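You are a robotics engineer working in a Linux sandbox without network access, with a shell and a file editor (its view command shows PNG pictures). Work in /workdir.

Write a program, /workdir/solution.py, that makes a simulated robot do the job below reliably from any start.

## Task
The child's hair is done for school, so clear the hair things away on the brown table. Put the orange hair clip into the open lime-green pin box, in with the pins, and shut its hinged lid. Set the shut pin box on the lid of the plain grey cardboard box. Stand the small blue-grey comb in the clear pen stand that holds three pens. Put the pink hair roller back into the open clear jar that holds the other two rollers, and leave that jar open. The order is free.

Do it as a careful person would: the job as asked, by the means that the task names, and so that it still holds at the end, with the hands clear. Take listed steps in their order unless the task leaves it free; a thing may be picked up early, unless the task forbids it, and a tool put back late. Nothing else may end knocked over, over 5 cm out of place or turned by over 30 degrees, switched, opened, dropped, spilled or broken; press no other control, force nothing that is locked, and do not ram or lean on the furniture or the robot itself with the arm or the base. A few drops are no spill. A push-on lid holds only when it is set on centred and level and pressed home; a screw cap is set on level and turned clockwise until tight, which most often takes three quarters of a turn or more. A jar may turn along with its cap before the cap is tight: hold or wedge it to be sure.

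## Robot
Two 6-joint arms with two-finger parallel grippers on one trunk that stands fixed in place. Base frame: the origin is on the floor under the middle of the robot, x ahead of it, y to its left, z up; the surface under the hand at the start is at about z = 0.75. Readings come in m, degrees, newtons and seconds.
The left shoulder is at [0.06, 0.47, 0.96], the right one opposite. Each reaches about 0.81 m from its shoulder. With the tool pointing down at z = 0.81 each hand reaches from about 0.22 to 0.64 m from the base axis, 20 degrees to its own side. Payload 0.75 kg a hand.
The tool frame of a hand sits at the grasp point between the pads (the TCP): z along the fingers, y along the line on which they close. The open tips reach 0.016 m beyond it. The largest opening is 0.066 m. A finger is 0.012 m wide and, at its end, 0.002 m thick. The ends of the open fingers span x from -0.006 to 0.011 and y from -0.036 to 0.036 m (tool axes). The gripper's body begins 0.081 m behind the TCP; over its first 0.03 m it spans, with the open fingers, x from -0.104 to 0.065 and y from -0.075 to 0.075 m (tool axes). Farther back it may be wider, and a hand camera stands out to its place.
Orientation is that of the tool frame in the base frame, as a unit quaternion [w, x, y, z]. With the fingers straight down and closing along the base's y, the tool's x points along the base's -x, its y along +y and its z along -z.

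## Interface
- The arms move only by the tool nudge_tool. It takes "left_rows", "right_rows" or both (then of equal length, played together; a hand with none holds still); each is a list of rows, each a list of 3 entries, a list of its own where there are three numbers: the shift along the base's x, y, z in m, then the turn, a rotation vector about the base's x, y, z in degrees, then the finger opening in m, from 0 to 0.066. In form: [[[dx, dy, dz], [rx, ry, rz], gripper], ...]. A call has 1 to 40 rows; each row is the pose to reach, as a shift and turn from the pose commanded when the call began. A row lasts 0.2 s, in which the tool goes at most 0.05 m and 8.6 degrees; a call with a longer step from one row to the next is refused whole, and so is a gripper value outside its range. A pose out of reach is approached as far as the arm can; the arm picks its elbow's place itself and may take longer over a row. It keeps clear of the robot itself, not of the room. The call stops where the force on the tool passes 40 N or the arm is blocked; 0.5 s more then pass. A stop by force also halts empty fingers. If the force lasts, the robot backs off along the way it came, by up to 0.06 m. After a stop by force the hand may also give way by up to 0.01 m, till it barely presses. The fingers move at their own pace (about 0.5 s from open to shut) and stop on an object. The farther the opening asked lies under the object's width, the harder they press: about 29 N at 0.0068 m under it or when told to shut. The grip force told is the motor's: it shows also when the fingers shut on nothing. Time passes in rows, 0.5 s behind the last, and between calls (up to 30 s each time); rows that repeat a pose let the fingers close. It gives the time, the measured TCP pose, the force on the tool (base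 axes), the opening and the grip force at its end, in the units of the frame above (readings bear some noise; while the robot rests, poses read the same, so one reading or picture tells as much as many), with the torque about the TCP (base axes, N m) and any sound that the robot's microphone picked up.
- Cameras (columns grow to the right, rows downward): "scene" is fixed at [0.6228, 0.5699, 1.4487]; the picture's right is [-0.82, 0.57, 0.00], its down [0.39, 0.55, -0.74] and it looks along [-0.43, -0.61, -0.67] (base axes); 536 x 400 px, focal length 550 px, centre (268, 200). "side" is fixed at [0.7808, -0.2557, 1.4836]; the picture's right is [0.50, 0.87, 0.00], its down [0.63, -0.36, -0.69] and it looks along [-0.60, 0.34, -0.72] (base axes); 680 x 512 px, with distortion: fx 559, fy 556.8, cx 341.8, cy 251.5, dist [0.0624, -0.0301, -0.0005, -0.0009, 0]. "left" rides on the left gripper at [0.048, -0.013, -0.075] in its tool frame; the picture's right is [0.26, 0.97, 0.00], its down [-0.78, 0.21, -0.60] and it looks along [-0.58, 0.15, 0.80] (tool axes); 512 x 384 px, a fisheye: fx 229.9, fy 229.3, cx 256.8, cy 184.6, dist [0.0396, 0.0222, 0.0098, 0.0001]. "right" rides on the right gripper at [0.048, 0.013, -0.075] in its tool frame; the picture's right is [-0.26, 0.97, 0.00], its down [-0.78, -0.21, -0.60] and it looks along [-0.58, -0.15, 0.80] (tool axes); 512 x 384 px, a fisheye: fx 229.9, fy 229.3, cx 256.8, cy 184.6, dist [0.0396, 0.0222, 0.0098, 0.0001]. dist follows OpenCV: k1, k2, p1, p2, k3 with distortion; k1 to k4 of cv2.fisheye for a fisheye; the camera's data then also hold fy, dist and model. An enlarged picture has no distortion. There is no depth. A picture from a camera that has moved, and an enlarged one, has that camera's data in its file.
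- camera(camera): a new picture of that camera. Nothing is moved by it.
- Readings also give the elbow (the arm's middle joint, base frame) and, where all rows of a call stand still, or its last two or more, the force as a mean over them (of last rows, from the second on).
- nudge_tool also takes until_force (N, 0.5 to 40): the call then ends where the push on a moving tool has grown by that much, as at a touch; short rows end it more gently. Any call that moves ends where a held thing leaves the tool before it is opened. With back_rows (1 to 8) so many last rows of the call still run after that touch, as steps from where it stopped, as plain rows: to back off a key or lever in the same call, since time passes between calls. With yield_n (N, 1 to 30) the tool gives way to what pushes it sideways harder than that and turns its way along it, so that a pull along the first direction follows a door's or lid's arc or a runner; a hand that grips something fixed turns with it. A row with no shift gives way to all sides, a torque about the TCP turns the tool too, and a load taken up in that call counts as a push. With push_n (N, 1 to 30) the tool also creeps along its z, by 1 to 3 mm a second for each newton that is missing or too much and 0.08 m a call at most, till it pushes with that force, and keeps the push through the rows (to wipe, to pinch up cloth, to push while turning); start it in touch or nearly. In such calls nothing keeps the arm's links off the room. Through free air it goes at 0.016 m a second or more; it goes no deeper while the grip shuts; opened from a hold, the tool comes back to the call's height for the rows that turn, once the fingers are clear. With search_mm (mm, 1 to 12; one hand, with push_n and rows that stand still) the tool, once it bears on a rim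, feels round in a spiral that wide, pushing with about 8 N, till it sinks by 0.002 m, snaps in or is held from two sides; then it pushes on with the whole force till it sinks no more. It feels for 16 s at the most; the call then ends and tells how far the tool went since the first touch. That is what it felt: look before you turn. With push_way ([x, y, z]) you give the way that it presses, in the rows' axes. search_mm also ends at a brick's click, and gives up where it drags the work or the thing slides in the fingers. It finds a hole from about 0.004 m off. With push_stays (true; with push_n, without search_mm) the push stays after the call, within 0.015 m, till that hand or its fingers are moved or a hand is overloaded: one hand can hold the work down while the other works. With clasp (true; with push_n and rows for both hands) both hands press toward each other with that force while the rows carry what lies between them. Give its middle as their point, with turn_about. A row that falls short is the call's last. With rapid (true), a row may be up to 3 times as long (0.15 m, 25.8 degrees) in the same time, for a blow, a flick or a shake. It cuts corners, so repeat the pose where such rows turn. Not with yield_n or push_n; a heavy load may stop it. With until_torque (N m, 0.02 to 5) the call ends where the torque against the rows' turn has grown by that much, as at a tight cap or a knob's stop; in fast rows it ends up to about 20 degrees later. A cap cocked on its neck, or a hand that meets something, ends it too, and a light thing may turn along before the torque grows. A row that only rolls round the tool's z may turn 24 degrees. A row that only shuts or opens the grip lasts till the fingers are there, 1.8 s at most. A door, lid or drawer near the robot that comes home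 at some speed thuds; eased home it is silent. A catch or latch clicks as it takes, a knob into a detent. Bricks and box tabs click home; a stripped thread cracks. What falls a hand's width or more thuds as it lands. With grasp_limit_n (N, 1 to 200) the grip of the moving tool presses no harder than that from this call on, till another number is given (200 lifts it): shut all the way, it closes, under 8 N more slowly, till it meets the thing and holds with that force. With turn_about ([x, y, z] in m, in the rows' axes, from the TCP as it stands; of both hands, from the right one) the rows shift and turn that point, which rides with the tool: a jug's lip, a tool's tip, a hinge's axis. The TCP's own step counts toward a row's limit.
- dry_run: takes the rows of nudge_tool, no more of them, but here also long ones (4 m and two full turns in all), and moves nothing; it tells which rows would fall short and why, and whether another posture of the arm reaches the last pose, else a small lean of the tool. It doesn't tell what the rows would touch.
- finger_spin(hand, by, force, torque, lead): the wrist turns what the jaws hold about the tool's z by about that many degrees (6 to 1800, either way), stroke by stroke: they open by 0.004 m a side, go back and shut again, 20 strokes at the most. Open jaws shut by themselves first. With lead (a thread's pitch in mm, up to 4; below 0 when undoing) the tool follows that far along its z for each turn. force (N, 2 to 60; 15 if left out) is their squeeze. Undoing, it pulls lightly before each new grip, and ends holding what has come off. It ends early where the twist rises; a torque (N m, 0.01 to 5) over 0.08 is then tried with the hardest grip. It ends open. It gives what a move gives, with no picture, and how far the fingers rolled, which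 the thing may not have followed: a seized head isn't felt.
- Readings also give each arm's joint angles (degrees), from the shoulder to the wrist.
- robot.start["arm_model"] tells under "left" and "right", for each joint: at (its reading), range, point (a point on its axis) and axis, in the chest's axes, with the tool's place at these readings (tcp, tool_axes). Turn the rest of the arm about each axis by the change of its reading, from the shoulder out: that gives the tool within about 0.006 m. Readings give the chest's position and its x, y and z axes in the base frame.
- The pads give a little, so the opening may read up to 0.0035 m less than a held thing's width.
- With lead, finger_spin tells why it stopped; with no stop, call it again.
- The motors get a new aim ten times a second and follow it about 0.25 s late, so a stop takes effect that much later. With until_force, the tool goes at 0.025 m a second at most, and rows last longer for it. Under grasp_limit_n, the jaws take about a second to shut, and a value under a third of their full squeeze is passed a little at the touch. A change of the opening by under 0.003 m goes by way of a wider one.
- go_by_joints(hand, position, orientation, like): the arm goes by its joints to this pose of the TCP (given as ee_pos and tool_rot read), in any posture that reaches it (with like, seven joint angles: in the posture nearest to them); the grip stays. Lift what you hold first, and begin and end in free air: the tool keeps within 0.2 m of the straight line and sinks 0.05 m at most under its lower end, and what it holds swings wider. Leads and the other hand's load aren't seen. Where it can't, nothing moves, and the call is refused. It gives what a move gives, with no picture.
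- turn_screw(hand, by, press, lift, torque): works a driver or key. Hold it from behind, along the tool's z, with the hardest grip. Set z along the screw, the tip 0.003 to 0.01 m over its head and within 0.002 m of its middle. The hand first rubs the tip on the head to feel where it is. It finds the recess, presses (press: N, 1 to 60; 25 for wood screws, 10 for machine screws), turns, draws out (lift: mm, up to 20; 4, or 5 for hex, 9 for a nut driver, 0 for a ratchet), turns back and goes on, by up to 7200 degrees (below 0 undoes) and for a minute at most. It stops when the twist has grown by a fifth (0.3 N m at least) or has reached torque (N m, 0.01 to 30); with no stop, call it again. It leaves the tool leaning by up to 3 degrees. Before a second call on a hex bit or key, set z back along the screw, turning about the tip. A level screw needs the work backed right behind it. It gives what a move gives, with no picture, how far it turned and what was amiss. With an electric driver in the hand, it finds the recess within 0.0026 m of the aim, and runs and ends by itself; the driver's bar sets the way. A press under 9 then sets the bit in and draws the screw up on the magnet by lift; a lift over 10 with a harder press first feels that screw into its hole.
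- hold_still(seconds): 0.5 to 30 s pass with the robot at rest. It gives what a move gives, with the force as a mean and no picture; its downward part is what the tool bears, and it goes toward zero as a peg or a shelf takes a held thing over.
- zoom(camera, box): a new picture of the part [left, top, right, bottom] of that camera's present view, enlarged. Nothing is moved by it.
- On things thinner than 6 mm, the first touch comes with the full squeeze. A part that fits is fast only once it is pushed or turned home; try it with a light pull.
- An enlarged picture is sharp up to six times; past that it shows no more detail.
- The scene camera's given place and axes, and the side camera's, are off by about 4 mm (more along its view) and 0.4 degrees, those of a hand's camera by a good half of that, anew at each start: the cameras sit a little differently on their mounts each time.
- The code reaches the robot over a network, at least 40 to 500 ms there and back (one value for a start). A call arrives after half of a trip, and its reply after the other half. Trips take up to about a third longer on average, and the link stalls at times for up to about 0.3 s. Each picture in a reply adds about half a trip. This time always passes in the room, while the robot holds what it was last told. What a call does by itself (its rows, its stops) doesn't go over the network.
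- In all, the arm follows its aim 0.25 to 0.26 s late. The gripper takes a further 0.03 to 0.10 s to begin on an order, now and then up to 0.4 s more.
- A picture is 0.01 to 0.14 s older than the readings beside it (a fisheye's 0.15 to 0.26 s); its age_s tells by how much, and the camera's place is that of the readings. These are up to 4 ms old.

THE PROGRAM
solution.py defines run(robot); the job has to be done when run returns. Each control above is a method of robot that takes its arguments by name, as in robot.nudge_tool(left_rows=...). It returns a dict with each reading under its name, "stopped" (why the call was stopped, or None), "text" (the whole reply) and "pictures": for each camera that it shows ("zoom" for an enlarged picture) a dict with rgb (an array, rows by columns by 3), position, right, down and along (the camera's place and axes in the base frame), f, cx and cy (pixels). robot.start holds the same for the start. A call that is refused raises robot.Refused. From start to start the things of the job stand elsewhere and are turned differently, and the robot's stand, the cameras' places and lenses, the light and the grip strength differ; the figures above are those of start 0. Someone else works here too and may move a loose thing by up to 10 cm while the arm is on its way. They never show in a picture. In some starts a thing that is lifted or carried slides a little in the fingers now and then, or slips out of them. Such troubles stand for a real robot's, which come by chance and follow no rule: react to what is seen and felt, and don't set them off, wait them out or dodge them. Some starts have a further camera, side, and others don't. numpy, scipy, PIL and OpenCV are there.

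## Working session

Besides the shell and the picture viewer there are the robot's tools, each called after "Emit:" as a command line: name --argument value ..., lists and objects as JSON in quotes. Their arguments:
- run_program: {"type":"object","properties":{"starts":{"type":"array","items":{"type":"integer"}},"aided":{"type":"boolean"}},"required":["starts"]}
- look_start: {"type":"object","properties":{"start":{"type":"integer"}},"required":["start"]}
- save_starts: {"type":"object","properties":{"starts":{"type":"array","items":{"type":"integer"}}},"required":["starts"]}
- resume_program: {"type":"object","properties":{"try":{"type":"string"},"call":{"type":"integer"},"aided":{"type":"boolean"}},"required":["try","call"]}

Start 0 reads:
t: 0.0
left_ee_pos: [0.3271, 0.1359, 1.0249]
left_tool_rot: [-0.004, 0.001, 1.0, 0.005]
left_wrist_force: [-0.7, -1.0, 0.9]
left_torque: [0.06, 0.01, 0.02]
left_opening: 0.0658
left_grip_force: 0.1
left_joint angles: [51.4, 14.0, 0.0, 78.3, 0.0, 88.4, 51.3]
left_elbow: [0.1405, 0.3691, 1.2373]
right_ee_pos: [0.3262, -0.1374, 1.025]
right_tool_rot: [-0.004, -0.001, 1.0, -0.005]
right_wrist_force: [0.6, 0.2, -0.2]
right_torque: [0.03, -0.03, 0.02]
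right_opening: 0.0661
right_grip_force: 0.0
right_joint angles: [51.3, 13.7, 0.0, 78.7, 0.1, 88.4, 51.2]
right_elbow: [0.14, -0.3688, 1.2366]
chest position: [0.0, -0.0001, 0.9601]
chest axes: [[1.0, 0.0, 0.0], [0.0, 1.0, 0.0], [0.0, 0.0, 1.0]]
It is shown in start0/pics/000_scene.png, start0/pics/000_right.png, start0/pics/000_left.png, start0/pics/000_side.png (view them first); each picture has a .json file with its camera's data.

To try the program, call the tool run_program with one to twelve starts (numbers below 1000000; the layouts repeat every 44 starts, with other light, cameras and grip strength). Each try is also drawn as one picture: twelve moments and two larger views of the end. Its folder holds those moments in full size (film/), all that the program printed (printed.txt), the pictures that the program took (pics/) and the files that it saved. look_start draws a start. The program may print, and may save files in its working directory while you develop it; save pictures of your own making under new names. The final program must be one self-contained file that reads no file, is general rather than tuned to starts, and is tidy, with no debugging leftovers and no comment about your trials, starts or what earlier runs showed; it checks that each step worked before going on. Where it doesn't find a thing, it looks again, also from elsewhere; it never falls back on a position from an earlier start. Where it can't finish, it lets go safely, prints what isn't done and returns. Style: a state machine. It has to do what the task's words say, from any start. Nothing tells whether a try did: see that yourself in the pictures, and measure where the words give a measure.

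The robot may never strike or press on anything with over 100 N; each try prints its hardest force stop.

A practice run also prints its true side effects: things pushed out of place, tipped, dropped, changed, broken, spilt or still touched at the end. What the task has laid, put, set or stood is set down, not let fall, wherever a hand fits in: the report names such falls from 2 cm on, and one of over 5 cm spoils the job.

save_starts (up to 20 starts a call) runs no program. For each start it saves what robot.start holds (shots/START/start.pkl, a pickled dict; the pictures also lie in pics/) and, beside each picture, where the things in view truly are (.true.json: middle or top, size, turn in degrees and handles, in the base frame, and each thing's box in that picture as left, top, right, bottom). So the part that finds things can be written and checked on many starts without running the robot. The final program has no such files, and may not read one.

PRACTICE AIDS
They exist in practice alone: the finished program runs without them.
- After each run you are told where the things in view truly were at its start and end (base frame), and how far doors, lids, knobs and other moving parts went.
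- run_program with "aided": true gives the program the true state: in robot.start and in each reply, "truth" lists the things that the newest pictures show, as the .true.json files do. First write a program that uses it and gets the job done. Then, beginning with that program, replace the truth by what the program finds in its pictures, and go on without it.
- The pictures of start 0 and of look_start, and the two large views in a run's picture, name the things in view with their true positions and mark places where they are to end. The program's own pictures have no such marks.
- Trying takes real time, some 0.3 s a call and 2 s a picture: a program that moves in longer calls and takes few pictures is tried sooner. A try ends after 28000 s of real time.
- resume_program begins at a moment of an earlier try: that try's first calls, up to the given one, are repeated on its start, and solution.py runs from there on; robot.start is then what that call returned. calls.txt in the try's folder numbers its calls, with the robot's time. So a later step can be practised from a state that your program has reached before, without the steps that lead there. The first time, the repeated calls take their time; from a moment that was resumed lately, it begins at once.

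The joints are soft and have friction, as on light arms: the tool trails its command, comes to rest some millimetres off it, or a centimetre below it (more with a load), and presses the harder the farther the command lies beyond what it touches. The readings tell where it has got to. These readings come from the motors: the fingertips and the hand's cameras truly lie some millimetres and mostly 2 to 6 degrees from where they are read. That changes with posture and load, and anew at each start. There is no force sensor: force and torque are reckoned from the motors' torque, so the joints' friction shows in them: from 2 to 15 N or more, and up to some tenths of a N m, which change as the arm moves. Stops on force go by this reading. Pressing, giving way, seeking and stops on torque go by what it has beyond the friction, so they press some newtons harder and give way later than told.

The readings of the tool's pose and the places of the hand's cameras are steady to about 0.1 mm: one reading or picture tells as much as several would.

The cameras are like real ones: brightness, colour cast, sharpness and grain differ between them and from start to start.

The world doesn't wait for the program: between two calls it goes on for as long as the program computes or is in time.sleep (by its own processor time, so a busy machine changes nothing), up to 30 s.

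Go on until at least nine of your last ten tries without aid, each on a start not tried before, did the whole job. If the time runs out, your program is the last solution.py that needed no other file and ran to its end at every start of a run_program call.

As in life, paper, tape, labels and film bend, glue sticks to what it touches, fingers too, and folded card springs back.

```bash
cd /workdir; ls -laR . | head -50; for f in start0/pics/*.json; do echo $f; cat $f; echo; done; nproc; free -g; python3 -c "import cv2, scipy, numpy; print(cv2.__version__, scipy.__version__, numpy.__version__)"; pip list 2>/dev/null
```

```text
.:
total 16
drwxr-xr-x  4 agent agent 4096 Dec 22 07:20 .
drwxr-xr-x 22 root  root  4096 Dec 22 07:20 ..
drwxr-xr-x  2 agent agent 4096 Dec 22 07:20 pics
drwxr-xr-x  3 agent agent 4096 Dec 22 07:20 start0

./pics:
total 8
drwxr-xr-x 2 agent agent 4096 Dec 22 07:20 .
drwxr-xr-x 4 agent agent 4096 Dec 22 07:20 ..

./start0:
total 12
drwxr-xr-x 3 agent agent 4096 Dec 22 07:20 .
drwxr-xr-x 4 agent agent 4096 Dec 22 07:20 ..
drwxr-xr-x 2 agent agent 4096 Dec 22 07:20 pics

./start0/pics:
total 1364
drwxr-xr-x 2 agent agent   4096 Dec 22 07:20 .
drwxr-xr-x 3 agent agent   4096 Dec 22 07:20 ..
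-rw-r--r-- 1 agent agent    272 Jan  1  1970 000_left.json
-rw-r--r-- 1 agent agent 290237 Jan  1  1970 000_left.png
-rw-r--r-- 1 agent agent    274 Jan  1  1970 000_right.json
-rw-r--r-- 1 agent agent 284298 Jan  1  1970 000_right.png
-rw-r--r-- 1 agent agent    194 Jan  1  1970 000_scene.json
-rw-r--r-- 1 agent agent 324909 Jan  1  1970 000_scene.png
-rw-r--r-- 1 agent agent    277 Jan  1  1970 000_side.json
-rw-r--r-- 1 agent agent 465213 Jan  1  1970 000_side.png
start0/pics/000_left.json
{"position": [0.2797, 0.1222, 1.1002], "right": [-0.2545, 0.967, 0.0107], "down": [0.7799, 0.1988, 0.5935], "along": [0.5717, 0.1594, -0.8048], "f": 229.9, "cx": 256.8, "cy": 184.6, "fy": 229.3, "dist": [0.0396, 0.0222, 0.0098, 0.0001], "model": "fisheye", "age_s": 0.166}
start0/pics/000_right.json
{"position": [0.2799, -0.1237, 1.1001], "right": [0.2551, 0.9669, -0.0123], "down": [0.7811, -0.1986, 0.592], "along": [0.5698, -0.1606, -0.806], "f": 229.9, "cx": 256.8, "cy": 184.6, "fy": 229.3, "dist": [0.0396, 0.0222, 0.0098, 0.0001], "model": "fisheye", "age_s": 0.221}
start0/pics/000_scene.json
{"position": [0.6228, 0.5699, 1.4487], "right": [-0.8191, 0.5736, 0.0], "down": [0.3852, 0.55, -0.741], "along": [-0.4251, -0.607, -0.6715], "f": 549.5, "cx": 268.0, "cy": 200.0, "age_s": 0.101}
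start0/pics/000_side.json
{"position": [0.7808, -0.2557, 1.4836], "right": [0.4972, 0.8677, 0.0], "down": [0.6277, -0.3597, -0.6904], "along": [-0.599, 0.3433, -0.7234], "f": 559.0, "cx": 341.8, "cy": 251.5, "fy": 556.8, "dist": [0.0624, -0.0301, -0.0005, -0.0009, 0], "model": "radial", "age_s": 0.101}
2
               total        used        free      shared  buff/cache   available
Mem:               3           0           3           0           0           3
Swap:              0           0           0
4.12.0 1.16.1 2.3.5
```

View /workdir/start0/pics/000_scene.png

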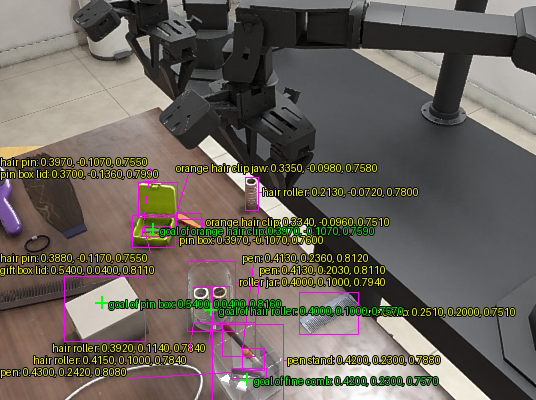

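View /workdir/start0/pics/000_side.png

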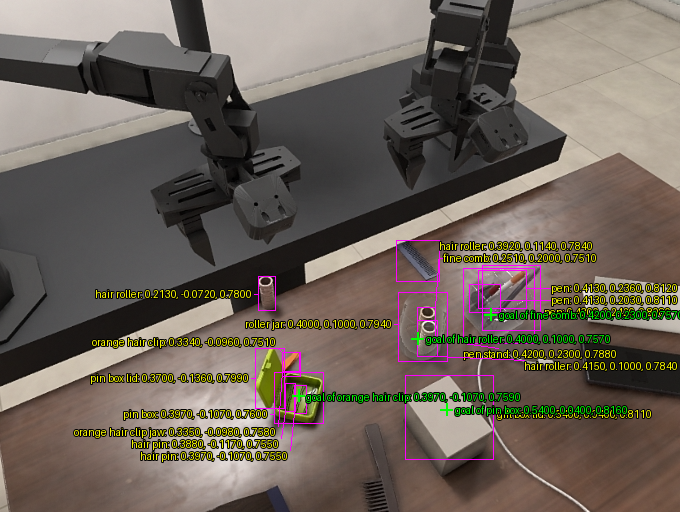

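View /workdir/start0/pics/000_left.png

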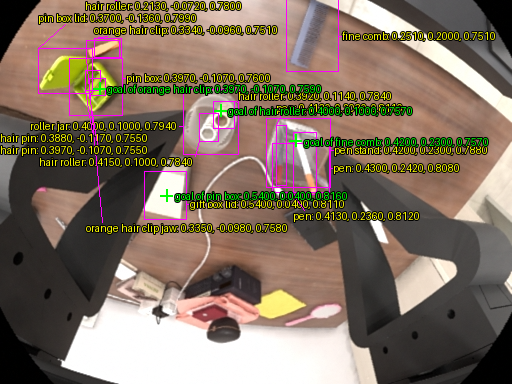

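View /workdir/start0/pics/000_right.png

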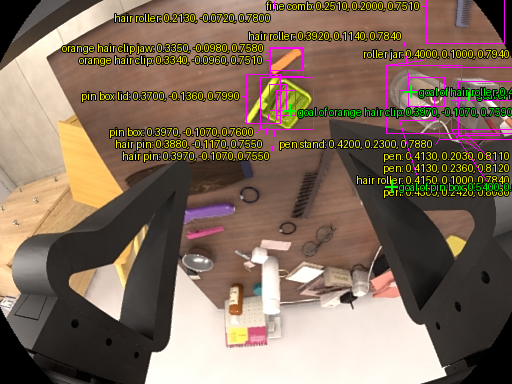

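Emit:
save_starts --starts '[0,1,2,3,4,5,6,7,8,9,10,11,12,13,14,15,16,17,18,19]'

```text
shots/0: start.pkl, pics/000_scene.true.json, pics/000_right.true.json, pics/000_left.true.json, pics/000_side.true.json
shots/1: start.pkl, pics/000_scene.true.json, pics/000_right.true.json, pics/000_left.true.json, pics/000_side.true.json
shots/2: start.pkl, pics/000_scene.true.json, pics/000_right.true.json, pics/000_left.true.json, pics/000_side.true.json
shots/3: start.pkl, pics/000_scene.true.json, pics/000_right.true.json, pics/000_left.true.json, pics/000_side.true.json
shots/4: start.pkl, pics/000_scene.true.json, pics/000_right.true.json, pics/000_left.true.json, pics/000_side.true.json
shots/5: start.pkl, pics/000_scene.true.json, pics/000_right.true.json, pics/000_left.true.json, pics/000_side.true.json
shots/6: start.pkl, pics/000_scene.true.json, pics/000_right.true.json, pics/000_left.true.json, pics/000_side.true.json
shots/7: start.pkl, pics/000_scene.true.json, pics/000_right.true.json, pics/000_left.true.json, pics/000_side.true.json
shots/8: start.pkl, pics/000_scene.true.json, pics/000_right.true.json, pics/000_left.true.json, pics/000_side.true.json
shots/9: start.pkl, pics/000_scene.true.json, pics/000_right.true.json, pics/000_left.true.json, pics/000_side.true.json
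shots/10: start.pkl, pics/000_scene.true.json, pics/000_right.true.json, pics/000_left.true.json, pics/000_side.true.json
shots/11: start.pkl, pics/000_scene.true.json, pics/000_right.true.json, pics/000_left.true.json, pics/000_side.true.json
shots/12: start.pkl, pics/000_scene.true.json, pics/000_right.true.json, pics/000_left.true.json, pics/000_side.true.json
shots/13: start.pkl, pics/000_scene.true.json, pics/000_right.true.json, pics/000_left.true.json, pics/000_side.true.json
shots/14: start.pkl, pics/000_scene.true.json, pics/000_right.true.json, pics/000_left.true.json, pics/000_side.true.json
shots/15: start.pkl, pics/000_scene.true.json, pics/000_right.true.json, pics/000_left.true.json, pics/000_side.true.json
shots/16: start.pkl, pics/000_scene.true.json, pics/000_right.true.json, pics/000_left.true.json, pics/000_side.true.json
shots/17: start.pkl, pics/000_scene.true.json, pics/000_right.true.json, pics/000_left.true.json, pics/000_side.true.json
shots/18: start.pkl, pics/000_scene.true.json, pics/000_right.true.json, pics/000_left.true.json, pics/000_side.true.json
shots/19: start.pkl, pics/000_scene.true.json, pics/000_right.true.json, pics/000_left.true.json, pics/000_side.true.json
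```

```bash
cd /workdir; ls -la shots/0 shots/0/pics; cat shots/0/pics/000_scene.true.json; echo; python3 -c "
import pickle
d=pickle.load(open('shots/0/start.pkl','rb'))
for k,v in d.items():
    if k=='pictures':
        for c,p in v.items(): print(c,{a:(b.shape if hasattr(b,'shape') and a=='rgb' else b) for a,b in p.items()})
    else: print(k,':',v)
"; python3 -m pip list 2>/dev/null; python3 --version; which gcc g++ cc clang; python3 -c "import torch" ; python3 -c "import sklearn"; python3 -c "import mujoco"; python3 -c "import matplotlib"; python3 -c "import numba"
```

```text
shots/0:
total 2820
drwxr-xr-x  3 agent agent    4096 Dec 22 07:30 .
drwxr-xr-x 22 agent agent    4096 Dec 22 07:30 ..
drwxr-xr-x  2 agent agent    4096 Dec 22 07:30 pics
-rw-r--r--  1 agent agent 2872664 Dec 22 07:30 start.pkl

shots/0/pics:
total 1300
drwxr-xr-x 2 agent agent   4096 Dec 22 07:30 .
drwxr-xr-x 3 agent agent   4096 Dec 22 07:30 ..
-rw-r--r-- 1 agent agent    272 Jan  1  1970 000_left.json
-rw-r--r-- 1 agent agent 266260 Jan  1  1970 000_left.png
-rw-r--r-- 1 agent agent   2867 Jan  1  1970 000_left.true.json
-rw-r--r-- 1 agent agent    274 Jan  1  1970 000_right.json
-rw-r--r-- 1 agent agent 267874 Jan  1  1970 000_right.png
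-rw-r--r-- 1 agent agent   2845 Jan  1  1970 000_right.true.json
-rw-r--r-- 1 agent agent    194 Jan  1  1970 000_scene.json
-rw-r--r-- 1 agent agent 301225 Jan  1  1970 000_scene.png
-rw-r--r-- 1 agent agent   2888 Jan  1  1970 000_scene.true.json
-rw-r--r-- 1 agent agent    277 Jan  1  1970 000_side.json
-rw-r--r-- 1 agent agent 443361 Jan  1  1970 000_side.png
-rw-r--r-- 1 agent agent   2889 Jan  1  1970 000_side.true.json
{"time_s": 0.0, "things": [{"name": "orange hair clip", "centre": [0.334, -0.096, 0.751], "size": [0.05, 0.012, 0.002], "yaw": -64.0, "tilt": 0, "foot_top_z": [0.75, 0.752], "box": [176, 219, 202, 231]}, {"name": "pin box", "centre": [0.397, -0.107, 0.76], "size": [0.063, 0.057, 0.02], "yaw": 137.0, "tilt": 0, "foot_top_z": [0.75, 0.77], "box": [132, 215, 175, 247]}, {"name": "pin box lid", "centre": [0.37, -0.136, 0.799], "handles": [[0.367, -0.14, 0.831]], "moves": "turns", "axis": [0.74, -0.68, 0.0], "pivot": [0.376, -0.129, 0.77], "now": 101.1, "shut_open": [0.0, 115.0], "box": [138, 182, 177, 217]}, {"name": "gift box lid", "centre": [0.54, 0.04, 0.811], "size": [0.072, 0.092, 0.005], "yaw": -90.0, "tilt": 0, "foot_top_z": [0.808, 0.813], "box": [64, 276, 145, 341]}, {"name": "fine comb", "centre": [0.251, 0.2, 0.751], "size": [0.029, 0.003, 0.098], "yaw": -90.0, "tilt": 90, "foot_top_z": [0.75, 0.753], "box": [299, 292, 358, 334]}, {"name": "pen stand", "centre": [0.42, 0.23, 0.788], "size": [0.069, 0.069, 0.077], "yaw": -90.0, "tilt": 0, "foot_top_z": [0.75, 0.827], "box": [212, 324, 283, 400]}, {"name": "hair roller", "centre": [0.213, -0.072, 0.78], "size": [0.022, 0.021, 0.06], "yaw": 87.0, "tilt": 0, "foot_top_z": [0.75, 0.81], "box": [245, 177, 258, 210]}, {"name": "roller jar", "centre": [0.4, 0.1, 0.794], "size": [0.067, 0.067, 0.089],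 "yaw": -90.0, "tilt": 0, "foot_top_z": [0.75, 0.839], "box": [187, 261, 235, 331]}, {"name": "pen", "centre": [0.413, 0.203, 0.811], "size": [0.008, 0.008, 0.122], "yaw": -91.0, "tilt": 21, "foot_top_z": [0.753, 0.87], "box": [222, 322, 255, 356]}, {"name": "pen", "centre": [0.413, 0.236, 0.812], "size": [0.008, 0.008, 0.126], "yaw": -87.0, "tilt": 23, "foot_top_z": [0.752, 0.873], "box": [242, 348, 264, 370]}, {"name": "hair roller", "centre": [0.392, 0.114, 0.784], "size": [0.022, 0.021, 0.06], "yaw": -145.0, "tilt": 0, "foot_top_z": [0.754, 0.814], "box": [212, 286, 229, 322]}, {"name": "hair roller", "centre": [0.415, 0.1, 0.784], "size": [0.022, 0.021, 0.06], "yaw": -145.0, "tilt": 0, "foot_top_z": [0.754, 0.814], "box": [193, 287, 211, 323]}, {"name": "pen", "centre": [0.43, 0.242, 0.808], "size": [0.008, 0.008, 0.135], "yaw": -89.0, "tilt": 38, "foot_top_z": [0.752, 0.864], "box": [231, 368, 266, 378]}, {"name": "orange hair clip jaw", "centre": [0.335, -0.098, 0.758], "handles": [[0.343, -0.115, 0.762]], "moves": "turns", "axis": [0.9, 0.43, 0.0], "pivot": [0.338, -0.105, 0.757], "now": -0.0, "shut_open": [0.0, 26.0], "box": [176, 213, 201, 229]}, {"name": "hair pin", "centre": [0.388, -0.117, 0.755], "size": [0.046, 0.005, 0.002], "yaw": 142.0, "tilt": 0, "foot_top_z": [0.754, 0.756], "box": [144, 226, 170, 229]}, {"name": "hair pin", "centre": [0.397, -0.107, 0.755], "size": [0.046, 0.005, 0.002], "yaw": 137.0, "tilt": 0, "foot_top_z": [0.754, 0.756], "box": [142, 231, 168, 236]}]}
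stopped : None
text : t: 0.0
left_ee_pos: [0.3271, 0.1359, 1.0249]
left_tool_rot: [-0.004, 0.001, 1.0, 0.005]
left_wrist_force: [-0.7, -1.0, 0.9]
left_torque: [0.06, 0.01, 0.02]
left_opening: 0.0658
left_grip_force: 0.1
left_joint angles: [51.4, 14.0, 0.0, 78.3, 0.0, 88.4, 51.3]
left_elbow: [0.1405, 0.3691, 1.2373]
right_ee_pos: [0.3262, -0.1374, 1.025]
right_tool_rot: [-0.004, -0.001, 1.0, -0.005]
right_wrist_force: [0.6, 0.2, -0.2]
right_torque: [0.03, -0.03, 0.02]
right_opening: 0.0661
right_grip_force: 0.0
right_joint angles: [51.3, 13.7, 0.0, 78.7, 0.1, 88.4, 51.2]
right_elbow: [0.14, -0.3688, 1.2366]
chest position: [0.0, -0.0001, 0.9601]
chest axes: [[1.0, 0.0, 0.0], [0.0, 1.0, 0.0], [0.0, 0.0, 1.0]]
t : 0.0
left_ee_pos : [0.3271, 0.1359, 1.0249]
left_tool_rot : [-0.004, 0.001, 1.0, 0.005]
left_wrist_force : [-0.7, -1.0, 0.9]
left_torque : [0.06, 0.01, 0.02]
left_opening : 0.0658
left_grip_force : 0.1
left_joint angles : [51.4, 14.0, 0.0, 78.3, 0.0, 88.4, 51.3]
left_elbow : [0.1405, 0.3691, 1.2373]
right_ee_pos : [0.3262, -0.1374, 1.025]
right_tool_rot : [-0.004, -0.001, 1.0, -0.005]
right_wrist_force : [0.6, 0.2, -0.2]
right_torque : [0.03, -0.03, 0.02]
right_opening : 0.0661
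right_grip_force : 0.0
right_joint angles : [51.3, 13.7, 0.0, 78.7, 0.1, 88.4, 51.2]
right_elbow : [0.14, -0.3688, 1.2366]
chest position : [0.0, -0.0001, 0.9601]
chest axes : [[1.0, 0.0, 0.0], [0.0, 1.0, 0.0], [0.0, 0.0, 1.0]]
scene {'position': array([0.6228, 0.5699, 1.4487]), 'right': array([-0.8191,  0.5736,  0.    ]), 'down': array([ 0.3852,  0.55  , -0.741 ]), 'along': array([-0.4251, -0.607 , -0.6715]), 'f': 549.5, 'cx': 268.0, 'cy': 200.0, 'age_s': 0.101, 'rgb': (400, 536, 3)}
right {'position': array([ 0.2799, -0.1237,  1.1001]), 'right': array([ 0.2551,  0.9669, -0.0123]), 'down': array([ 0.7811, -0.1986,  0.592 ]), 'along': array([ 0.5698, -0.1606, -0.806 ]), 'f': 229.9, 'cx': 256.8, 'cy': 184.6, 'fy': 229.3, 'dist': array([0.0396, 0.0222, 0.0098, 0.0001]), 'model': 'fisheye', 'age_s': 0.221, 'rgb': (384, 512, 3)}
left {'position': array([0.2797, 0.1222, 1.1002]), 'right': array([-0.2545,  0.967 ,  0.0107]), 'down': array([0.7799, 0.1988, 0.5935]), 'along': array([ 0.5717,  0.1594, -0.8048]), 'f': 229.9, 'cx': 256.8, 'cy': 184.6, 'fy': 229.3, 'dist': array([0.0396, 0.0222, 0.0098, 0.0001]), 'model': 'fisheye', 'age_s': 0.166, 'rgb': (384, 512, 3)}
side {'position': array([ 0.7808, -0.2557,  1.4836]), 'right': array([0.4972, 0.8677, 0.    ]), 'down': array([ 0.6277, -0.3597, -0.6904]), 'along': array([-0.599 ,  0.3433, -0.7234]), 'f': 559.0, 'cx': 341.8, 'cy': 251.5, 'fy': 556.8, 'dist': array([ 0.0624, -0.0301, -0.0005, -0.0009,  0.    ]), 'model': 'radial', 'age_s': 0.101, 'rgb': (512, 680, 3)}
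arm_model : {'left': {'at': [51.37, 14.01, 0.0, 78.28, -0.02, 88.4, 51.27], 'range': [[-175.0, 175.0], [-104.0, 70.0], [0.0, 0.0], [2.0, 178.0], [-175.0, 175.0], [-105.0, 126.0], [-175.0, 175.0]], 'point': [[0.06, 0.47, -0.0481], [0.06, 0.47, 0.0], [0.06, 0.47, 0.0], [0.1414, 0.3681, 0.2767], [0.2662, 0.212, 0.2686], [0.3285, 0.1339, 0.2646], [0.3278, 0.135, 0.1599]], 'axis': [[0.0, 0.0, -1.0], [0.7812, 0.6243, 0.0], [0.0, 0.0, 0.0], [0.7812, 0.6243, 0.0], [-0.6238, 0.7806, 0.0401], [0.7812, 0.6243, 0.0003], [0.0074, -0.0097, 0.9999]], 'slides': [False, False, False, False, False, False, False], 'tcp': [0.3272, 0.1359, 0.0649], 'tool_axes': [[-1.0, 0.0009, 0.0066], [0.001, 1.0, 0.0097], [-0.0066, 0.0097, -0.9999]]}, 'right': {'at': [51.32, 13.74, 0.0, 78.67, 0.07, 88.39, 51.2], 'range': [[-175.0, 175.0], [-104.0, 70.0], [0.0, 0.0], [2.0, 178.0], [-175.0, 175.0], [-105.0, 126.0], [-175.0, 175.0]], 'point': [[0.06, -0.47, -0.048], [0.06, -0.47, 0.0], [0.06, -0.47, 0.0], [0.1407, -0.3692, 0.2773], [0.2656, -0.2132, 0.2689], [0.328, -0.1352, 0.2647], [0.327, -0.1363, 0.1599]], 'axis': [[0.0, 0.0, 1.0], [-0.7806, 0.625, 0.0], [0.0, 0.0, 0.0], [-0.7806, 0.625, 0.0], [0.6244, 0.7799, -0.042], [-0.7806, 0.625, 0.0012], [-0.0096, -0.0101, -0.9999]], 'slides': [False, False, False, False, False, False, False], 'tcp': [0.3262, -0.1373, 0.0649], 'tool_axes': [[-1.0, -0.0013, 0.0088], [-0.0013, 0.9999, -0.0101], [-0.0088, -0.0101, -0.9999]]}}
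Python 3.13.15which: no gcc in (/usr/local/sbin:/usr/local/bin:/usr/sbin:/usr/bin:/sbin:/bin)
which: no g++ in (/usr/local/sbin:/usr/local/bin:/usr/sbin:/usr/bin:/sbin:/bin)
which: no cc in (/usr/local/sbin:/usr/local/bin:/usr/sbin:/usr/bin:/sbin:/bin)
which: no clang in (/usr/local/sbin:/usr/local/bin:/usr/sbin:/usr/bin:/sbin:/bin)
Traceback (most recent call last):
  File "<string>", line 1, in <module>
    import torch
ModuleNotFoundError: No module named 'torch'
Traceback (most recent call last):
  File "<string>", line 1, in <module>
    import sklearn
ModuleNotFoundError: No module named 'sklearn'
Traceback (most recent call last):
  File "<string>", line 1, in <module>
    import matplotlib
ModuleNotFoundError: No module named 'matplotlib'
Traceback (most recent call last):
  File "<string>", line 1, in <module>
    import numba
ModuleNotFoundError: No module named 'numba'
```

```bash
mkdir -p /workdir/dev /workdir/v; cd /workdir; cat > dev/util.py <<'EOF'
import pickle, json, glob, os, numpy as np, cv2
def load(s):
    return pickle.load(open(f'/workdir/shots/{s}/start.pkl','rb'))
def truth(s):
    th={}
    for f in sorted(glob.glob(f'/workdir/shots/{s}/pics/*.true.json')):
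        for t in json.load(open(f))['things']:
            k=(t['name'],tuple(t['centre']))
            th.setdefault(k,t)
    return list(th.values())
def sheet(ims,cols,name,labels=None):
    h=max(i.shape[0] for i in ims); w=max(i.shape[1] for i in ims)
    rows=(len(ims)+cols-1)//cols
    S=np.zeros((rows*h,cols*w,3),np.uint8)
    for k,i in enumerate(ims):
        y,x=(k//cols)*h,(k%cols)*w
        S[y:y+i.shape[0],x:x+i.shape[1]]=i
        if labels: cv2.putText(S,str(labels[k]),(x+4,y+16),cv2.FONT_HERSHEY_SIMPLEX,0.55,(255,255,0),2)
    cv2.imwrite(name,S[...,::-1])
EOF
cd dev; python3 -c "
from util import *
for s in range(20):
    T=truth(s); d=load(s)
    print('---',s,list(d['pictures']), d['left_ee_pos'],d['right_ee_pos'],d['chest position'], d['pictures']['scene']['position'], d['pictures']['scene']['f'])
    for t in sorted(T,key=lambda t:t['name']):
        if t['name'] in('pen','hair pin','orange hair clip jaw'): continue
        print('   ',t['name'],t['centre'],t.get('size',''),t.get('yaw',''),t.get('tilt',''),t.get('now',''),t.get('axis',''))
sheet([load(s)['pictures']['scene']['rgb'] for s in range(12)],3,'../v/a.png',range(12))
"
```

```text
--- 0 ['scene', 'right', 'left', 'side'] [0.3271, 0.1359, 1.0249] [0.3262, -0.1374, 1.025] [0.0, -0.0001, 0.9601] [0.6228 0.5699 1.4487] 549.5
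    fine comb [0.251, 0.2, 0.751] [0.029, 0.003, 0.098] -90.0 90  
    gift box lid [0.54, 0.04, 0.811] [0.072, 0.092, 0.005] -90.0 0  
    hair roller [0.213, -0.072, 0.78] [0.022, 0.021, 0.06] 87.0 0  
    hair roller [0.392, 0.114, 0.784] [0.022, 0.021, 0.06] -145.0 0  
    hair roller [0.415, 0.1, 0.784] [0.022, 0.021, 0.06] -145.0 0  
    orange hair clip [0.334, -0.096, 0.751] [0.05, 0.012, 0.002] -64.0 0  
    pen stand [0.42, 0.23, 0.788] [0.069, 0.069, 0.077] -90.0 0  
    pin box [0.397, -0.107, 0.76] [0.063, 0.057, 0.02] 137.0 0  
    pin box lid [0.37, -0.136, 0.799]    101.1 [0.74, -0.68, 0.0]
    roller jar [0.4, 0.1, 0.794] [0.067, 0.067, 0.089] -90.0 0  
--- 1 ['scene', 'right', 'left', 'side'] [0.348, 0.0666, 1.0236] [0.3021, -0.1841, 1.1058] [0.0, 0.0001, 0.96] [0.6706 0.4929 1.5888] 549.5
    charging plug [0.445, 0.225, 0.753] [0.011, 0.006, 0.022] -174.0 90  
    fine comb [0.284, 0.001, 0.751] [0.029, 0.003, 0.098] -45.0 90  
    folded notice [0.304, 0.366, 0.765]     
    gift box [0.601, 0.092, 0.779] [0.07, 0.09, 0.058] -45.0 0  
    gift box lid [0.601, 0.092, 0.811] [0.072, 0.092, 0.005] -45.0 0  
    hair roller [0.556, -0.128, 0.78] [0.022, 0.021, 0.06] 38.0 0  
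    hair roller [0.445, 0.04, 0.784] [0.022, 0.021, 0.06] -100.0 0  
    hair roller [0.471, 0.046, 0.784] [0.022, 0.021, 0.06] -100.0 0  
    orange hair clip [0.506, -0.211, 0.751] [0.05, 0.012, 0.002] 165.0 0  
    pen stand [0.382, 0.141, 0.788] [0.069, 0.069, 0.077] -45.0 0  
    pin box [0.636, -0.175, 0.76] [0.063, 0.057, 0.02] 109.0 0  
    pin box lid [0.599, -0.187, 0.799]    101.1 [0.32, -0.95, 0.0]
    roller jar [0.46, 0.035, 0.794] [0.067, 0.067, 0.089] -45.0 0  
--- 2 ['scene', 'right', 'left', 'side'] [0.3159, 0.1604, 1.0992] [0.2733, -0.0971, 1.0927] [-0.0002, 0.0, 0.96] [ 1.0036 -0.0173  1.4454] 511.3
    fine comb [0.301, 0.25, 0.751] [0.029, 0.003, 0.098] -90.0 90  
    gift box lid [0.59, 0.09, 0.811] [0.072, 0.092, 0.005] -90.0 0  
    hair roller [0.37, -0.007, 0.78] [0.022, 0.021, 0.06] 98.0 0  
    hair roller [0.443, 0.163, 0.784] [0.022, 0.021, 0.06] -145.0 0  
    hair roller [0.466, 0.15, 0.784] [0.022, 0.021, 0.06] -145.0 0  
    orange hair clip [0.469, -0.21, 0.751] [0.05, 0.012, 0.002] 107.0 0  
    pen stand [0.47, 0.28, 0.788] [0.069, 0.069, 0.077] -90.0 0  
    pin box [0.447, -0.046, 0.76] [0.063, 0.057, 0.02] 98.0 0  
    pin box lid [0.407, -0.051, 0.799]    101.1 [0.14, -0.99, 0.0]
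    roller jar [0.45, 0.15, 0.794] [0.067, 0.067, 0.089] -90.0 0  
--- 3 ['scene', 'right', 'left', 'side'] [0.3135, 0.1665, 1.0766] [0.3154, -0.1609, 1.0987] [-0.0, 0.0001, 0.96] [0.6603 0.6751 1.4408] 548.4
    charging plug [0.445, 0.296, 0.753] [0.011, 0.006, 0.022] -174.0 90  
    fine comb [0.284, 0.071, 0.751] [0.029, 0.003, 0.098] -45.0 90  
    folded notice [0.304, 0.436, 0.765]     
    gift box lid [0.601, 0.163, 0.811] [0.072, 0.092, 0.005] -45.0 0  
    hair roller [0.423, -0.096, 0.78] [0.022, 0.021, 0.06] 45.0 0  
    hair roller [0.445, 0.11, 0.784] [0.022, 0.021, 0.06] -100.0 0  
    hair roller [0.471, 0.117, 0.784] [0.022, 0.021, 0.06] -100.0 0  
    orange hair clip [0.509, -0.167, 0.751] [0.05, 0.012, 0.002] 116.0 0  
    pen stand [0.382, 0.212, 0.788] [0.069, 0.069, 0.077] -45.0 0  
    pin box [0.627, -0.067, 0.76] [0.063, 0.057, 0.02] -125.0 0  
    pin box lid [0.659, -0.09, 0.799]    101.1 [0.57, 0.82, 0.0]
    roller jar [0.46, 0.106, 0.794] [0.067, 0.067, 0.089] -45.0 0  
--- 4 ['scene', 'right', 'left', 'side'] [0.3486, 0.0644, 1.024] [0.3545, -0.2228, 1.0493] [-0.0002, -0.0, 0.9601] [0.9655 0.3254 1.4693] 502.1
    charging plug [0.445, 0.225, 0.753] [0.011, 0.006, 0.022] -174.0 90  
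    fine comb [0.284, 0.001, 0.751] [0.029, 0.003, 0.098] -45.0 90  
    gift box [0.601, 0.092, 0.779] [0.07, 0.09, 0.058] -45.0 0  
    gift box lid [0.601, 0.092, 0.811] [0.072, 0.092, 0.005] -45.0 0  
    hair roller [0.486, -0.116, 0.78] [0.022, 0.021, 0.06] 12.0 0  
    hair roller [0.445, 0.04, 0.784] [0.022, 0.021, 0.06] -100.0 0  
    hair roller [0.471, 0.046, 0.784] [0.022, 0.021, 0.06] -100.0 0  
    orange hair clip [0.491, -0.158, 0.751] [0.05, 0.012, 0.002] 41.0 0  
    pen stand [0.382, 0.141, 0.788] [0.069, 0.069, 0.077] -45.0 0  
    pin box [0.582, -0.148, 0.76] [0.063, 0.057, 0.02] -153.0 0  
    pin box lid [0.6, -0.184, 0.799]    101.1 [0.89, 0.45, 0.0]
    roller jar [0.46, 0.035, 0.794] [0.067, 0.067, 0.089] -45.0 0  
--- 5 ['scene', 'right', 'left', 'side'] [0.342, 0.0923, 1.0243] [0.3126, -0.167, 1.0785] [0.0002, -0.0001, 0.9598] [ 1.0111 -0.0932  1.3908] 457.4
    fine comb [0.301, 0.15, 0.751] [0.029, 0.003, 0.098] -90.0 90  
    gift box lid [0.59, -0.01, 0.811] [0.072, 0.092, 0.005] -90.0 0  
    hair roller [0.319, -0.142, 0.78] [0.022, 0.021, 0.06] 129.0 0  
    hair roller [0.442, 0.063, 0.784] [0.022, 0.021, 0.06] -145.0 0  
    hair roller [0.466, 0.05, 0.784] [0.022, 0.021, 0.06] -145.0 0  
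    orange hair clip [0.265, -0.233, 0.751] [0.05, 0.012, 0.002] -91.0 0  
    pen stand [0.47, 0.18, 0.788] [0.069, 0.069, 0.077] -90.0 0  
    pin box [0.396, -0.111, 0.76] [0.063, 0.057, 0.02] 78.0 0  
    pin box lid [0.358, -0.102, 0.799]    101.1 [-0.21, -0.98, 0.0]
    roller jar [0.45, 0.05, 0.794] [0.067, 0.067, 0.089] -90.0 0  
--- 6 ['scene', 'right', 'left', 'side'] [0.3001, 0.1883, 1.0962] [0.3512, -0.687, 1.0114] [-0.0, 0.0001, 0.9599] [ 1.0639 -0.0538  1.6907] 469.9
    charging plug [0.444, 0.296, 0.753] [0.011, 0.006, 0.022] -174.0 90  
    fine comb [0.284, 0.072, 0.751] [0.029, 0.003, 0.098] -45.0 90  
    folded notice [0.304, 0.436, 0.765]     
    gift box lid [0.601, 0.163, 0.811] [0.072, 0.092, 0.005] -45.0 0  
    hair roller [0.51, -0.091, 0.78] [0.022, 0.021, 0.06] 42.0 0  
    hair roller [0.445, 0.11, 0.784] [0.022, 0.021, 0.06] -99.0 0  
    hair roller [0.471, 0.117, 0.784] [0.022, 0.021, 0.06] -99.0 0  
    orange hair clip [0.559, -0.08, 0.751] [0.05, 0.012, 0.002] -16.0 0  
    pen stand [0.382, 0.212, 0.788] [0.069, 0.069, 0.077] -45.0 0  
    phone [0.419, 0.423, 0.754] [0.072, 0.009, 0.148] -174.0 90  
    pin box [0.522, 0.042, 0.76] [0.063, 0.057, 0.02] -135.0 0  
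    pin box lid [0.55, 0.015, 0.799]    101.1 [0.7, 0.71, 0.0]
    roller jar [0.46, 0.106, 0.794] [0.067, 0.067, 0.089] -45.0 0  
--- 7 ['scene', 'right', 'left', 'side'] [0.2735, 0.0959, 1.0632] [0.3318, -0.7123, 1.0513] [0.0002, 0.0, 0.96] [0.8171 0.2496 1.7556] 416.1
    charging plug [0.409, 0.261, 0.753] [0.011, 0.006, 0.022] -174.0 90  
    fine comb [0.248, 0.036, 0.751] [0.029, 0.003, 0.098] -45.0 90  
    gift box [0.566, 0.127, 0.779] [0.07, 0.09, 0.058] -45.0 0  
    gift box lid [0.566, 0.127, 0.811] [0.072, 0.092, 0.005] -45.0 0  
    hair roller [0.491, -0.08, 0.78] [0.022, 0.021, 0.06] 93.0 0  
    hair roller [0.409, 0.075, 0.784] [0.022, 0.021, 0.06] -100.0 0  
    hair roller [0.435, 0.081, 0.784] [0.022, 0.021, 0.06] -100.0 0  
    orange hair clip [0.646, -0.206, 0.751] [0.05, 0.012, 0.002] -143.0 0  
    pen stand [0.346, 0.177, 0.788] [0.069, 0.069, 0.077] -45.0 0  
    pin box [0.505, -0.002, 0.76] [0.063, 0.057, 0.02] -138.0 0  
    pin box lid [0.532, -0.031, 0.799]    101.1 [0.74, 0.67, 0.0]
    roller jar [0.424, 0.071, 0.794] [0.067, 0.067, 0.089] -45.0 0  
--- 8 ['scene', 'right', 'left', 'side'] [0.286, 0.049, 1.0505] [0.3399, -0.2438, 1.107] [-0.0, 0.0001, 0.9598] [0.7372 0.2008 1.577 ] 544.0
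    fine comb [0.251, 0.1, 0.751] [0.029, 0.003, 0.098] -90.0 90  
    gift box lid [0.54, -0.06, 0.811] [0.072, 0.092, 0.005] -90.0 0  
    hair roller [0.282, -0.084, 0.78] [0.022, 0.021, 0.06] -163.0 0  
    hair roller [0.392, 0.013, 0.784] [0.022, 0.021, 0.06] -145.0 0  
    hair roller [0.415, 0.0, 0.784] [0.022, 0.021, 0.06] -145.0 0  
    orange hair clip [0.428, -0.14, 0.751] [0.05, 0.012, 0.002] -93.0 0  
    pen stand [0.42, 0.13, 0.788] [0.069, 0.069, 0.077] -90.0 0  
    pin box [0.359, -0.17, 0.76] [0.063, 0.057, 0.02] -131.0 0  
    pin box lid [0.389, -0.196, 0.799]    101.1 [0.66, 0.75, 0.0]
    roller jar [0.4, 0.0, 0.794] [0.067, 0.067, 0.089] -90.0 0  
--- 9 ['scene', 'right', 'left', 'side'] [0.3169, 0.1575, 1.0448] [0.3395, -0.0989, 1.0242] [0.0, 0.0002, 0.96] [0.9236 0.3403 1.4939] 501.3
    fine comb [0.301, 0.25, 0.751] [0.029, 0.003, 0.098] -90.0 90  
    gift box lid [0.59, 0.09, 0.811] [0.072, 0.092, 0.005] -90.0 0  
    hair roller [0.35, -0.018, 0.78] [0.022, 0.021, 0.06] -166.0 0  
    hair roller [0.443, 0.163, 0.784] [0.022, 0.021, 0.06] -145.0 0  
    hair roller [0.466, 0.15, 0.784] [0.022, 0.021, 0.06] -145.0 0  
    orange hair clip [0.273, -0.139, 0.751] [0.05, 0.012, 0.002] -35.0 0  
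    pen stand [0.47, 0.28, 0.788] [0.069, 0.069, 0.077] -90.0 0  
    pin box [0.436, 0.007, 0.76] [0.063, 0.057, 0.02] 51.0 0  
    pin box lid [0.405, 0.032, 0.799]    101.1 [-0.62, -0.78, 0.0]
    roller jar [0.45, 0.15, 0.794] [0.067, 0.067, 0.089] -90.0 0  
--- 10 ['scene', 'right', 'left', 'side'] [0.3073, 0.176, 1.0883] [0.3468, -0.0697, 1.0237] [0.0001, 0.0002, 0.9599] [ 0.8157 -0.1919  1.6166] 490.7
    fine comb [0.301, 0.25, 0.751] [0.029, 0.003, 0.098] -90.0 90  
    gift box lid [0.59, 0.09, 0.811] [0.072, 0.092, 0.005] -90.0 0  
    hair roller [0.337, -0.01, 0.78] [0.022, 0.021, 0.06] -42.0 0  
    hair roller [0.443, 0.163, 0.784] [0.022, 0.021, 0.06] -145.0 0  
    hair roller [0.466, 0.15, 0.784] [0.022, 0.021, 0.06] -145.0 0  
    orange hair clip [0.285, -0.158, 0.751] [0.05, 0.012, 0.002] -63.0 0  
    pen stand [0.47, 0.28, 0.788] [0.069, 0.069, 0.077] -90.0 0  
    pin box [0.434, 0.065, 0.76] [0.063, 0.057, 0.02] 85.0 0  
    pin box lid [0.394, 0.068, 0.799]    101.1 [-0.09, -1.0, 0.0]
    roller jar [0.45, 0.15, 0.794] [0.067, 0.067, 0.089] -90.0 0  
--- 11 ['scene', 'right', 'left', 'side'] [0.3327, 0.1217, 1.0248] [0.3229, -0.1458, 1.0253] [0.0002, 0.0001, 0.9601] [0.8585 0.3682 1.4916] 512.3
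    charging plug [0.444, 0.225, 0.753] [0.011, 0.006, 0.022] -174.0 90  
    fine comb [0.284, 0.001, 0.751] [0.029, 0.003, 0.098] -45.0 90  
    gift box lid [0.601, 0.092, 0.811] [0.072, 0.092, 0.005] -45.0 0  
    hair roller [0.446, -0.102, 0.78] [0.022, 0.021, 0.06] -178.0 0  
    hair roller [0.445, 0.04, 0.784] [0.022, 0.021, 0.06] -99.0 0  
    hair roller [0.471, 0.046, 0.784] [0.022, 0.021, 0.06] -99.0 0  
    orange hair clip [0.504, -0.155, 0.751] [0.05, 0.012, 0.002] -166.0 0  
    pen stand [0.382, 0.142, 0.788] [0.069, 0.069, 0.077] -45.0 0  
    pin box [0.545, -0.055, 0.76] [0.063, 0.057, 0.02] -164.0 0  
    pin box lid [0.555, -0.093, 0.799]    101.1 [0.96, 0.27, 0.0]
    roller jar [0.46, 0.036, 0.794] [0.067, 0.067, 0.089] -45.0 0  
--- 12 ['scene', 'right', 'left', 'side'] [0.3607, 0.2105, 1.025] [0.2723, -0.1007, 1.0743] [0.0001, 0.0001, 0.96] [0.9215 0.2662 1.3913] 509.1
    charging plug [0.524, 0.245, 0.753] [0.011, 0.006, 0.022] 141.0 90  
    fine comb [0.251, 0.2, 0.751] [0.029, 0.003, 0.098] -90.0 90  
    gift box lid [0.54, 0.04, 0.811] [0.072, 0.092, 0.005] -90.0 0  
    hair roller [0.292, 0.074, 0.78] [0.022, 0.021, 0.06] -41.0 0  
    hair roller [0.392, 0.114, 0.784] [0.022, 0.021, 0.06] -145.0 0  
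    hair roller [0.415, 0.1, 0.784] [0.022, 0.021, 0.06] -145.0 0  
    orange hair clip [0.375, -0.285, 0.751] [0.05, 0.012, 0.002] -152.0 0  
    pen stand [0.42, 0.23, 0.788] [0.069, 0.069, 0.077] -90.0 0  
    pin box [0.432, -0.003, 0.76] [0.063, 0.057, 0.02] 86.0 0  
    pin box lid [0.392, 0.0, 0.799]    101.1 [-0.07, -1.0, 0.0]
    roller jar [0.4, 0.1, 0.794] [0.067, 0.067, 0.089] -90.0 0  
--- 13 ['scene', 'right', 'left', 'side'] [0.3202, 0.1513, 1.025] [0.2763, -0.0889, 1.0943] [-0.0, -0.0001, 0.9599] [0.6947 0.4991 1.5695] 517.4
    charging plug [0.445, 0.296, 0.753] [0.011, 0.006, 0.022] -174.0 90  
    fine comb [0.284, 0.071, 0.751] [0.029, 0.003, 0.098] -45.0 90  
    folded notice [0.304, 0.436, 0.765]     
    gift box [0.601, 0.163, 0.779] [0.07, 0.09, 0.058] -45.0 0  
    gift box lid [0.601, 0.163, 0.811] [0.072, 0.092, 0.005] -45.0 0  
    hair roller [0.399, -0.086, 0.78] [0.022, 0.021, 0.06] -3.0 0  
    hair roller [0.445, 0.11, 0.784] [0.022, 0.021, 0.06] -100.0 0  
    hair roller [0.471, 0.117, 0.784] [0.022, 0.021, 0.06] -100.0 0  
    orange hair clip [0.472, -0.111, 0.751] [0.05, 0.012, 0.002] -41.0 0  
    pen stand [0.382, 0.212, 0.788] [0.069, 0.069, 0.077] -45.0 0  
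    pin box [0.577, -0.02, 0.76] [0.063, 0.057, 0.02] -11.0 0  
    pin box lid [0.585, 0.019, 0.799]    101.1 [-0.98, 0.19, 0.0]
    roller jar [0.46, 0.106, 0.794] [0.067, 0.067, 0.089] -45.0 0  
--- 14 ['scene', 'right', 'left', 'side'] [0.3156, 0.1598, 1.1094] [0.2703, -0.1049, 1.0796] [-0.0002, 0.0, 0.9599] [ 0.7318 -0.4891  1.3337] 459.2
    fine comb [0.251, 0.2, 0.751] [0.029, 0.003, 0.098] -90.0 90  
    gift box lid [0.54, 0.04, 0.811] [0.072, 0.092, 0.005] -90.0 0  
    hair roller [0.249, 0.016, 0.78] [0.022, 0.021, 0.06] -180.0 0  
    hair roller [0.392, 0.114, 0.784] [0.022, 0.021, 0.06] -145.0 0  
    hair roller [0.415, 0.1, 0.784] [0.022, 0.021, 0.06] -145.0 0  
    orange hair clip [0.377, -0.177, 0.751] [0.05, 0.012, 0.002] -176.0 0  
    pen stand [0.42, 0.23, 0.788] [0.069, 0.069, 0.077] -90.0 0  
    pin box [0.378, -0.046, 0.76] [0.063, 0.057, 0.02] 43.0 0  
    pin box lid [0.351, -0.017, 0.799]    101.1 [-0.73, -0.68, 0.0]
    roller jar [0.4, 0.1, 0.794] [0.067, 0.067, 0.089] -90.0 0  
--- 15 ['scene', 'right', 'left', 'side'] [0.3179, 0.1574, 1.0609] [0.3286, -0.1314, 1.025] [-0.0001, 0.0002, 0.9601] [0.7155 0.5639 1.8905] 549.5
    fine comb [0.251, 0.2, 0.751] [0.029, 0.003, 0.098] -90.0 90  
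    gift box lid [0.54, 0.04, 0.811] [0.072, 0.092, 0.005] -90.0 0  
    hair roller [0.312, -0.008, 0.78] [0.022, 0.021, 0.06] -148.0 0  
    hair roller [0.392, 0.114, 0.784] [0.022, 0.021, 0.06] -145.0 0  
    orange hair clip [0.451, -0.162, 0.751] [0.05, 0.012, 0.002] -97.0 0  
    pen stand [0.42, 0.23, 0.788] [0.069, 0.069, 0.077] -90.0 0  
    pin box [0.415, -0.081, 0.76] [0.063, 0.057, 0.02] 25.0 0  
    pin box lid [0.399, -0.045, 0.799]    101.1 [-0.91, -0.42, 0.0]
    roller jar [0.4, 0.1, 0.794] [0.067, 0.067, 0.089] -90.0 0  
--- 16 ['scene', 'right', 'left', 'side'] [0.3317, 0.1257, 1.0459] [0.3093, -0.1732, 1.1102] [0.0001, -0.0001, 0.9601] [-0.1432 -0.4758  1.3722] 501.7
    fine comb [0.251, 0.2, 0.751] [0.029, 0.003, 0.098] -90.0 90  
    gift box [0.54, 0.04, 0.779] [0.07, 0.09, 0.058] -90.0 0  
    gift box lid [0.54, 0.04, 0.811] [0.072, 0.092, 0.005] -90.0 0  
    hair roller [0.226, -0.026, 0.78] [0.022, 0.021, 0.06] -167.0 0  
    hair roller [0.392, 0.114, 0.784] [0.022, 0.021, 0.06] -145.0 0  
    hair roller [0.415, 0.1, 0.784] [0.022, 0.021, 0.06] -145.0 0  
    orange hair clip [0.43, -0.106, 0.751] [0.05, 0.012, 0.002] 165.0 0  
    pen stand [0.42, 0.23, 0.788] [0.069, 0.069, 0.077] -90.0 0  
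    pin box [0.308, -0.132, 0.76] [0.063, 0.057, 0.02] 108.0 0  
    pin box lid [0.271, -0.145, 0.799]    101.1 [0.32, -0.95, 0.0]
    roller jar [0.4, 0.1, 0.794] [0.067, 0.067, 0.089] -90.0 0  
--- 17 ['scene', 'right', 'left', 'side'] [0.3609, 0.2125, 1.0504] [0.3312, -0.1247, 1.0249] [-0.0001, 0.0001, 0.9601] [ 0.6293 -0.2812  1.6104] 528.2
    charging plug [0.409, 0.331, 0.753] [0.011, 0.006, 0.022] -174.0 90  
    fine comb [0.248, 0.107, 0.751] [0.029, 0.003, 0.098] -45.0 90  
    gift box [0.566, 0.198, 0.779] [0.07, 0.09, 0.058] -45.0 0  
    gift box lid [0.566, 0.198, 0.811] [0.072, 0.092, 0.005] -45.0 0  
    hair roller [0.489, -0.051, 0.78] [0.022, 0.021, 0.06] -106.0 0  
    hair roller [0.409, 0.146, 0.784] [0.022, 0.021, 0.06] -100.0 0  
    hair roller [0.435, 0.152, 0.784] [0.022, 0.021, 0.06] -100.0 0  
    orange hair clip [0.442, -0.1, 0.751] [0.05, 0.012, 0.002] -122.0 0  
    pen stand [0.346, 0.247, 0.788] [0.069, 0.069, 0.077] -45.0 0  
    pin box [0.558, 0.03, 0.76] [0.063, 0.057, 0.02] -61.0 0  
    pin box lid [0.592, 0.049, 0.799]    101.1 [-0.49, 0.87, 0.0]
    roller jar [0.424, 0.141, 0.794] [0.067, 0.067, 0.089] -45.0 0  
--- 18 ['scene', 'right', 'left', 'side'] [0.2782, 0.083, 1.0846] [0.3162, -0.1598, 1.0593] [-0.0002, -0.0, 0.96] [1.0294 0.2601 1.4337] 531.0
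    fine comb [0.284, 0.001, 0.751] [0.029, 0.003, 0.098] -45.0 90  
    gift box lid [0.601, 0.092, 0.811] [0.072, 0.092, 0.005] -45.0 0  
    hair roller [0.55, -0.146, 0.78] [0.022, 0.021, 0.06] 56.0 0  
    hair roller [0.445, 0.04, 0.784] [0.022, 0.021, 0.06] -100.0 0  
    hair roller [0.471, 0.046, 0.784] [0.022, 0.021, 0.06] -100.0 0  
    orange hair clip [0.663, -0.113, 0.751] [0.05, 0.012, 0.002] 2.0 0  
    pen stand [0.382, 0.141, 0.788] [0.069, 0.069, 0.077] -45.0 0  
    pin box [0.541, -0.047, 0.76] [0.063, 0.057, 0.02] -142.0 0  
    pin box lid [0.566, -0.079, 0.799]    101.1 [0.79, 0.61, 0.0]
    roller jar [0.46, 0.035, 0.794] [0.067, 0.067, 0.089] -45.0 0  
--- 19 ['scene', 'right', 'left', 'side'] [0.28, 0.0778, 1.0488] [0.3668, -0.2013, 1.0248] [-0.0004, 0.0, 0.9601] [ 0.8106 -0.4119  1.5919] 429.1
    charging plug [0.445, 0.225, 0.753] [0.011, 0.006, 0.022] -174.0 90  
    fine comb [0.284, 0.001, 0.751] [0.029, 0.003, 0.098] -45.0 90  
    gift box lid [0.601, 0.092, 0.811] [0.072, 0.092, 0.005] -45.0 0  
    hair roller [0.477, -0.148, 0.78] [0.022, 0.021, 0.06] 171.0 0  
    hair roller [0.445, 0.04, 0.784] [0.022, 0.021, 0.06] -100.0 0  
    hair roller [0.471, 0.046, 0.784] [0.022, 0.021, 0.06] -100.0 0  
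    orange hair clip [0.595, -0.201, 0.751] [0.05, 0.012, 0.002] -27.0 0  
    pen stand [0.382, 0.141, 0.788] [0.069, 0.069, 0.077] -45.0 0  
    pin box [0.646, -0.164, 0.76] [0.063, 0.057, 0.02] -18.0 0  
    pin box lid [0.657, -0.126, 0.799]    101.1 [-0.95, 0.3, 0.0]
    roller jar [0.46, 0.035, 0.794] [0.067, 0.067, 0.089] -45.0 0  
```

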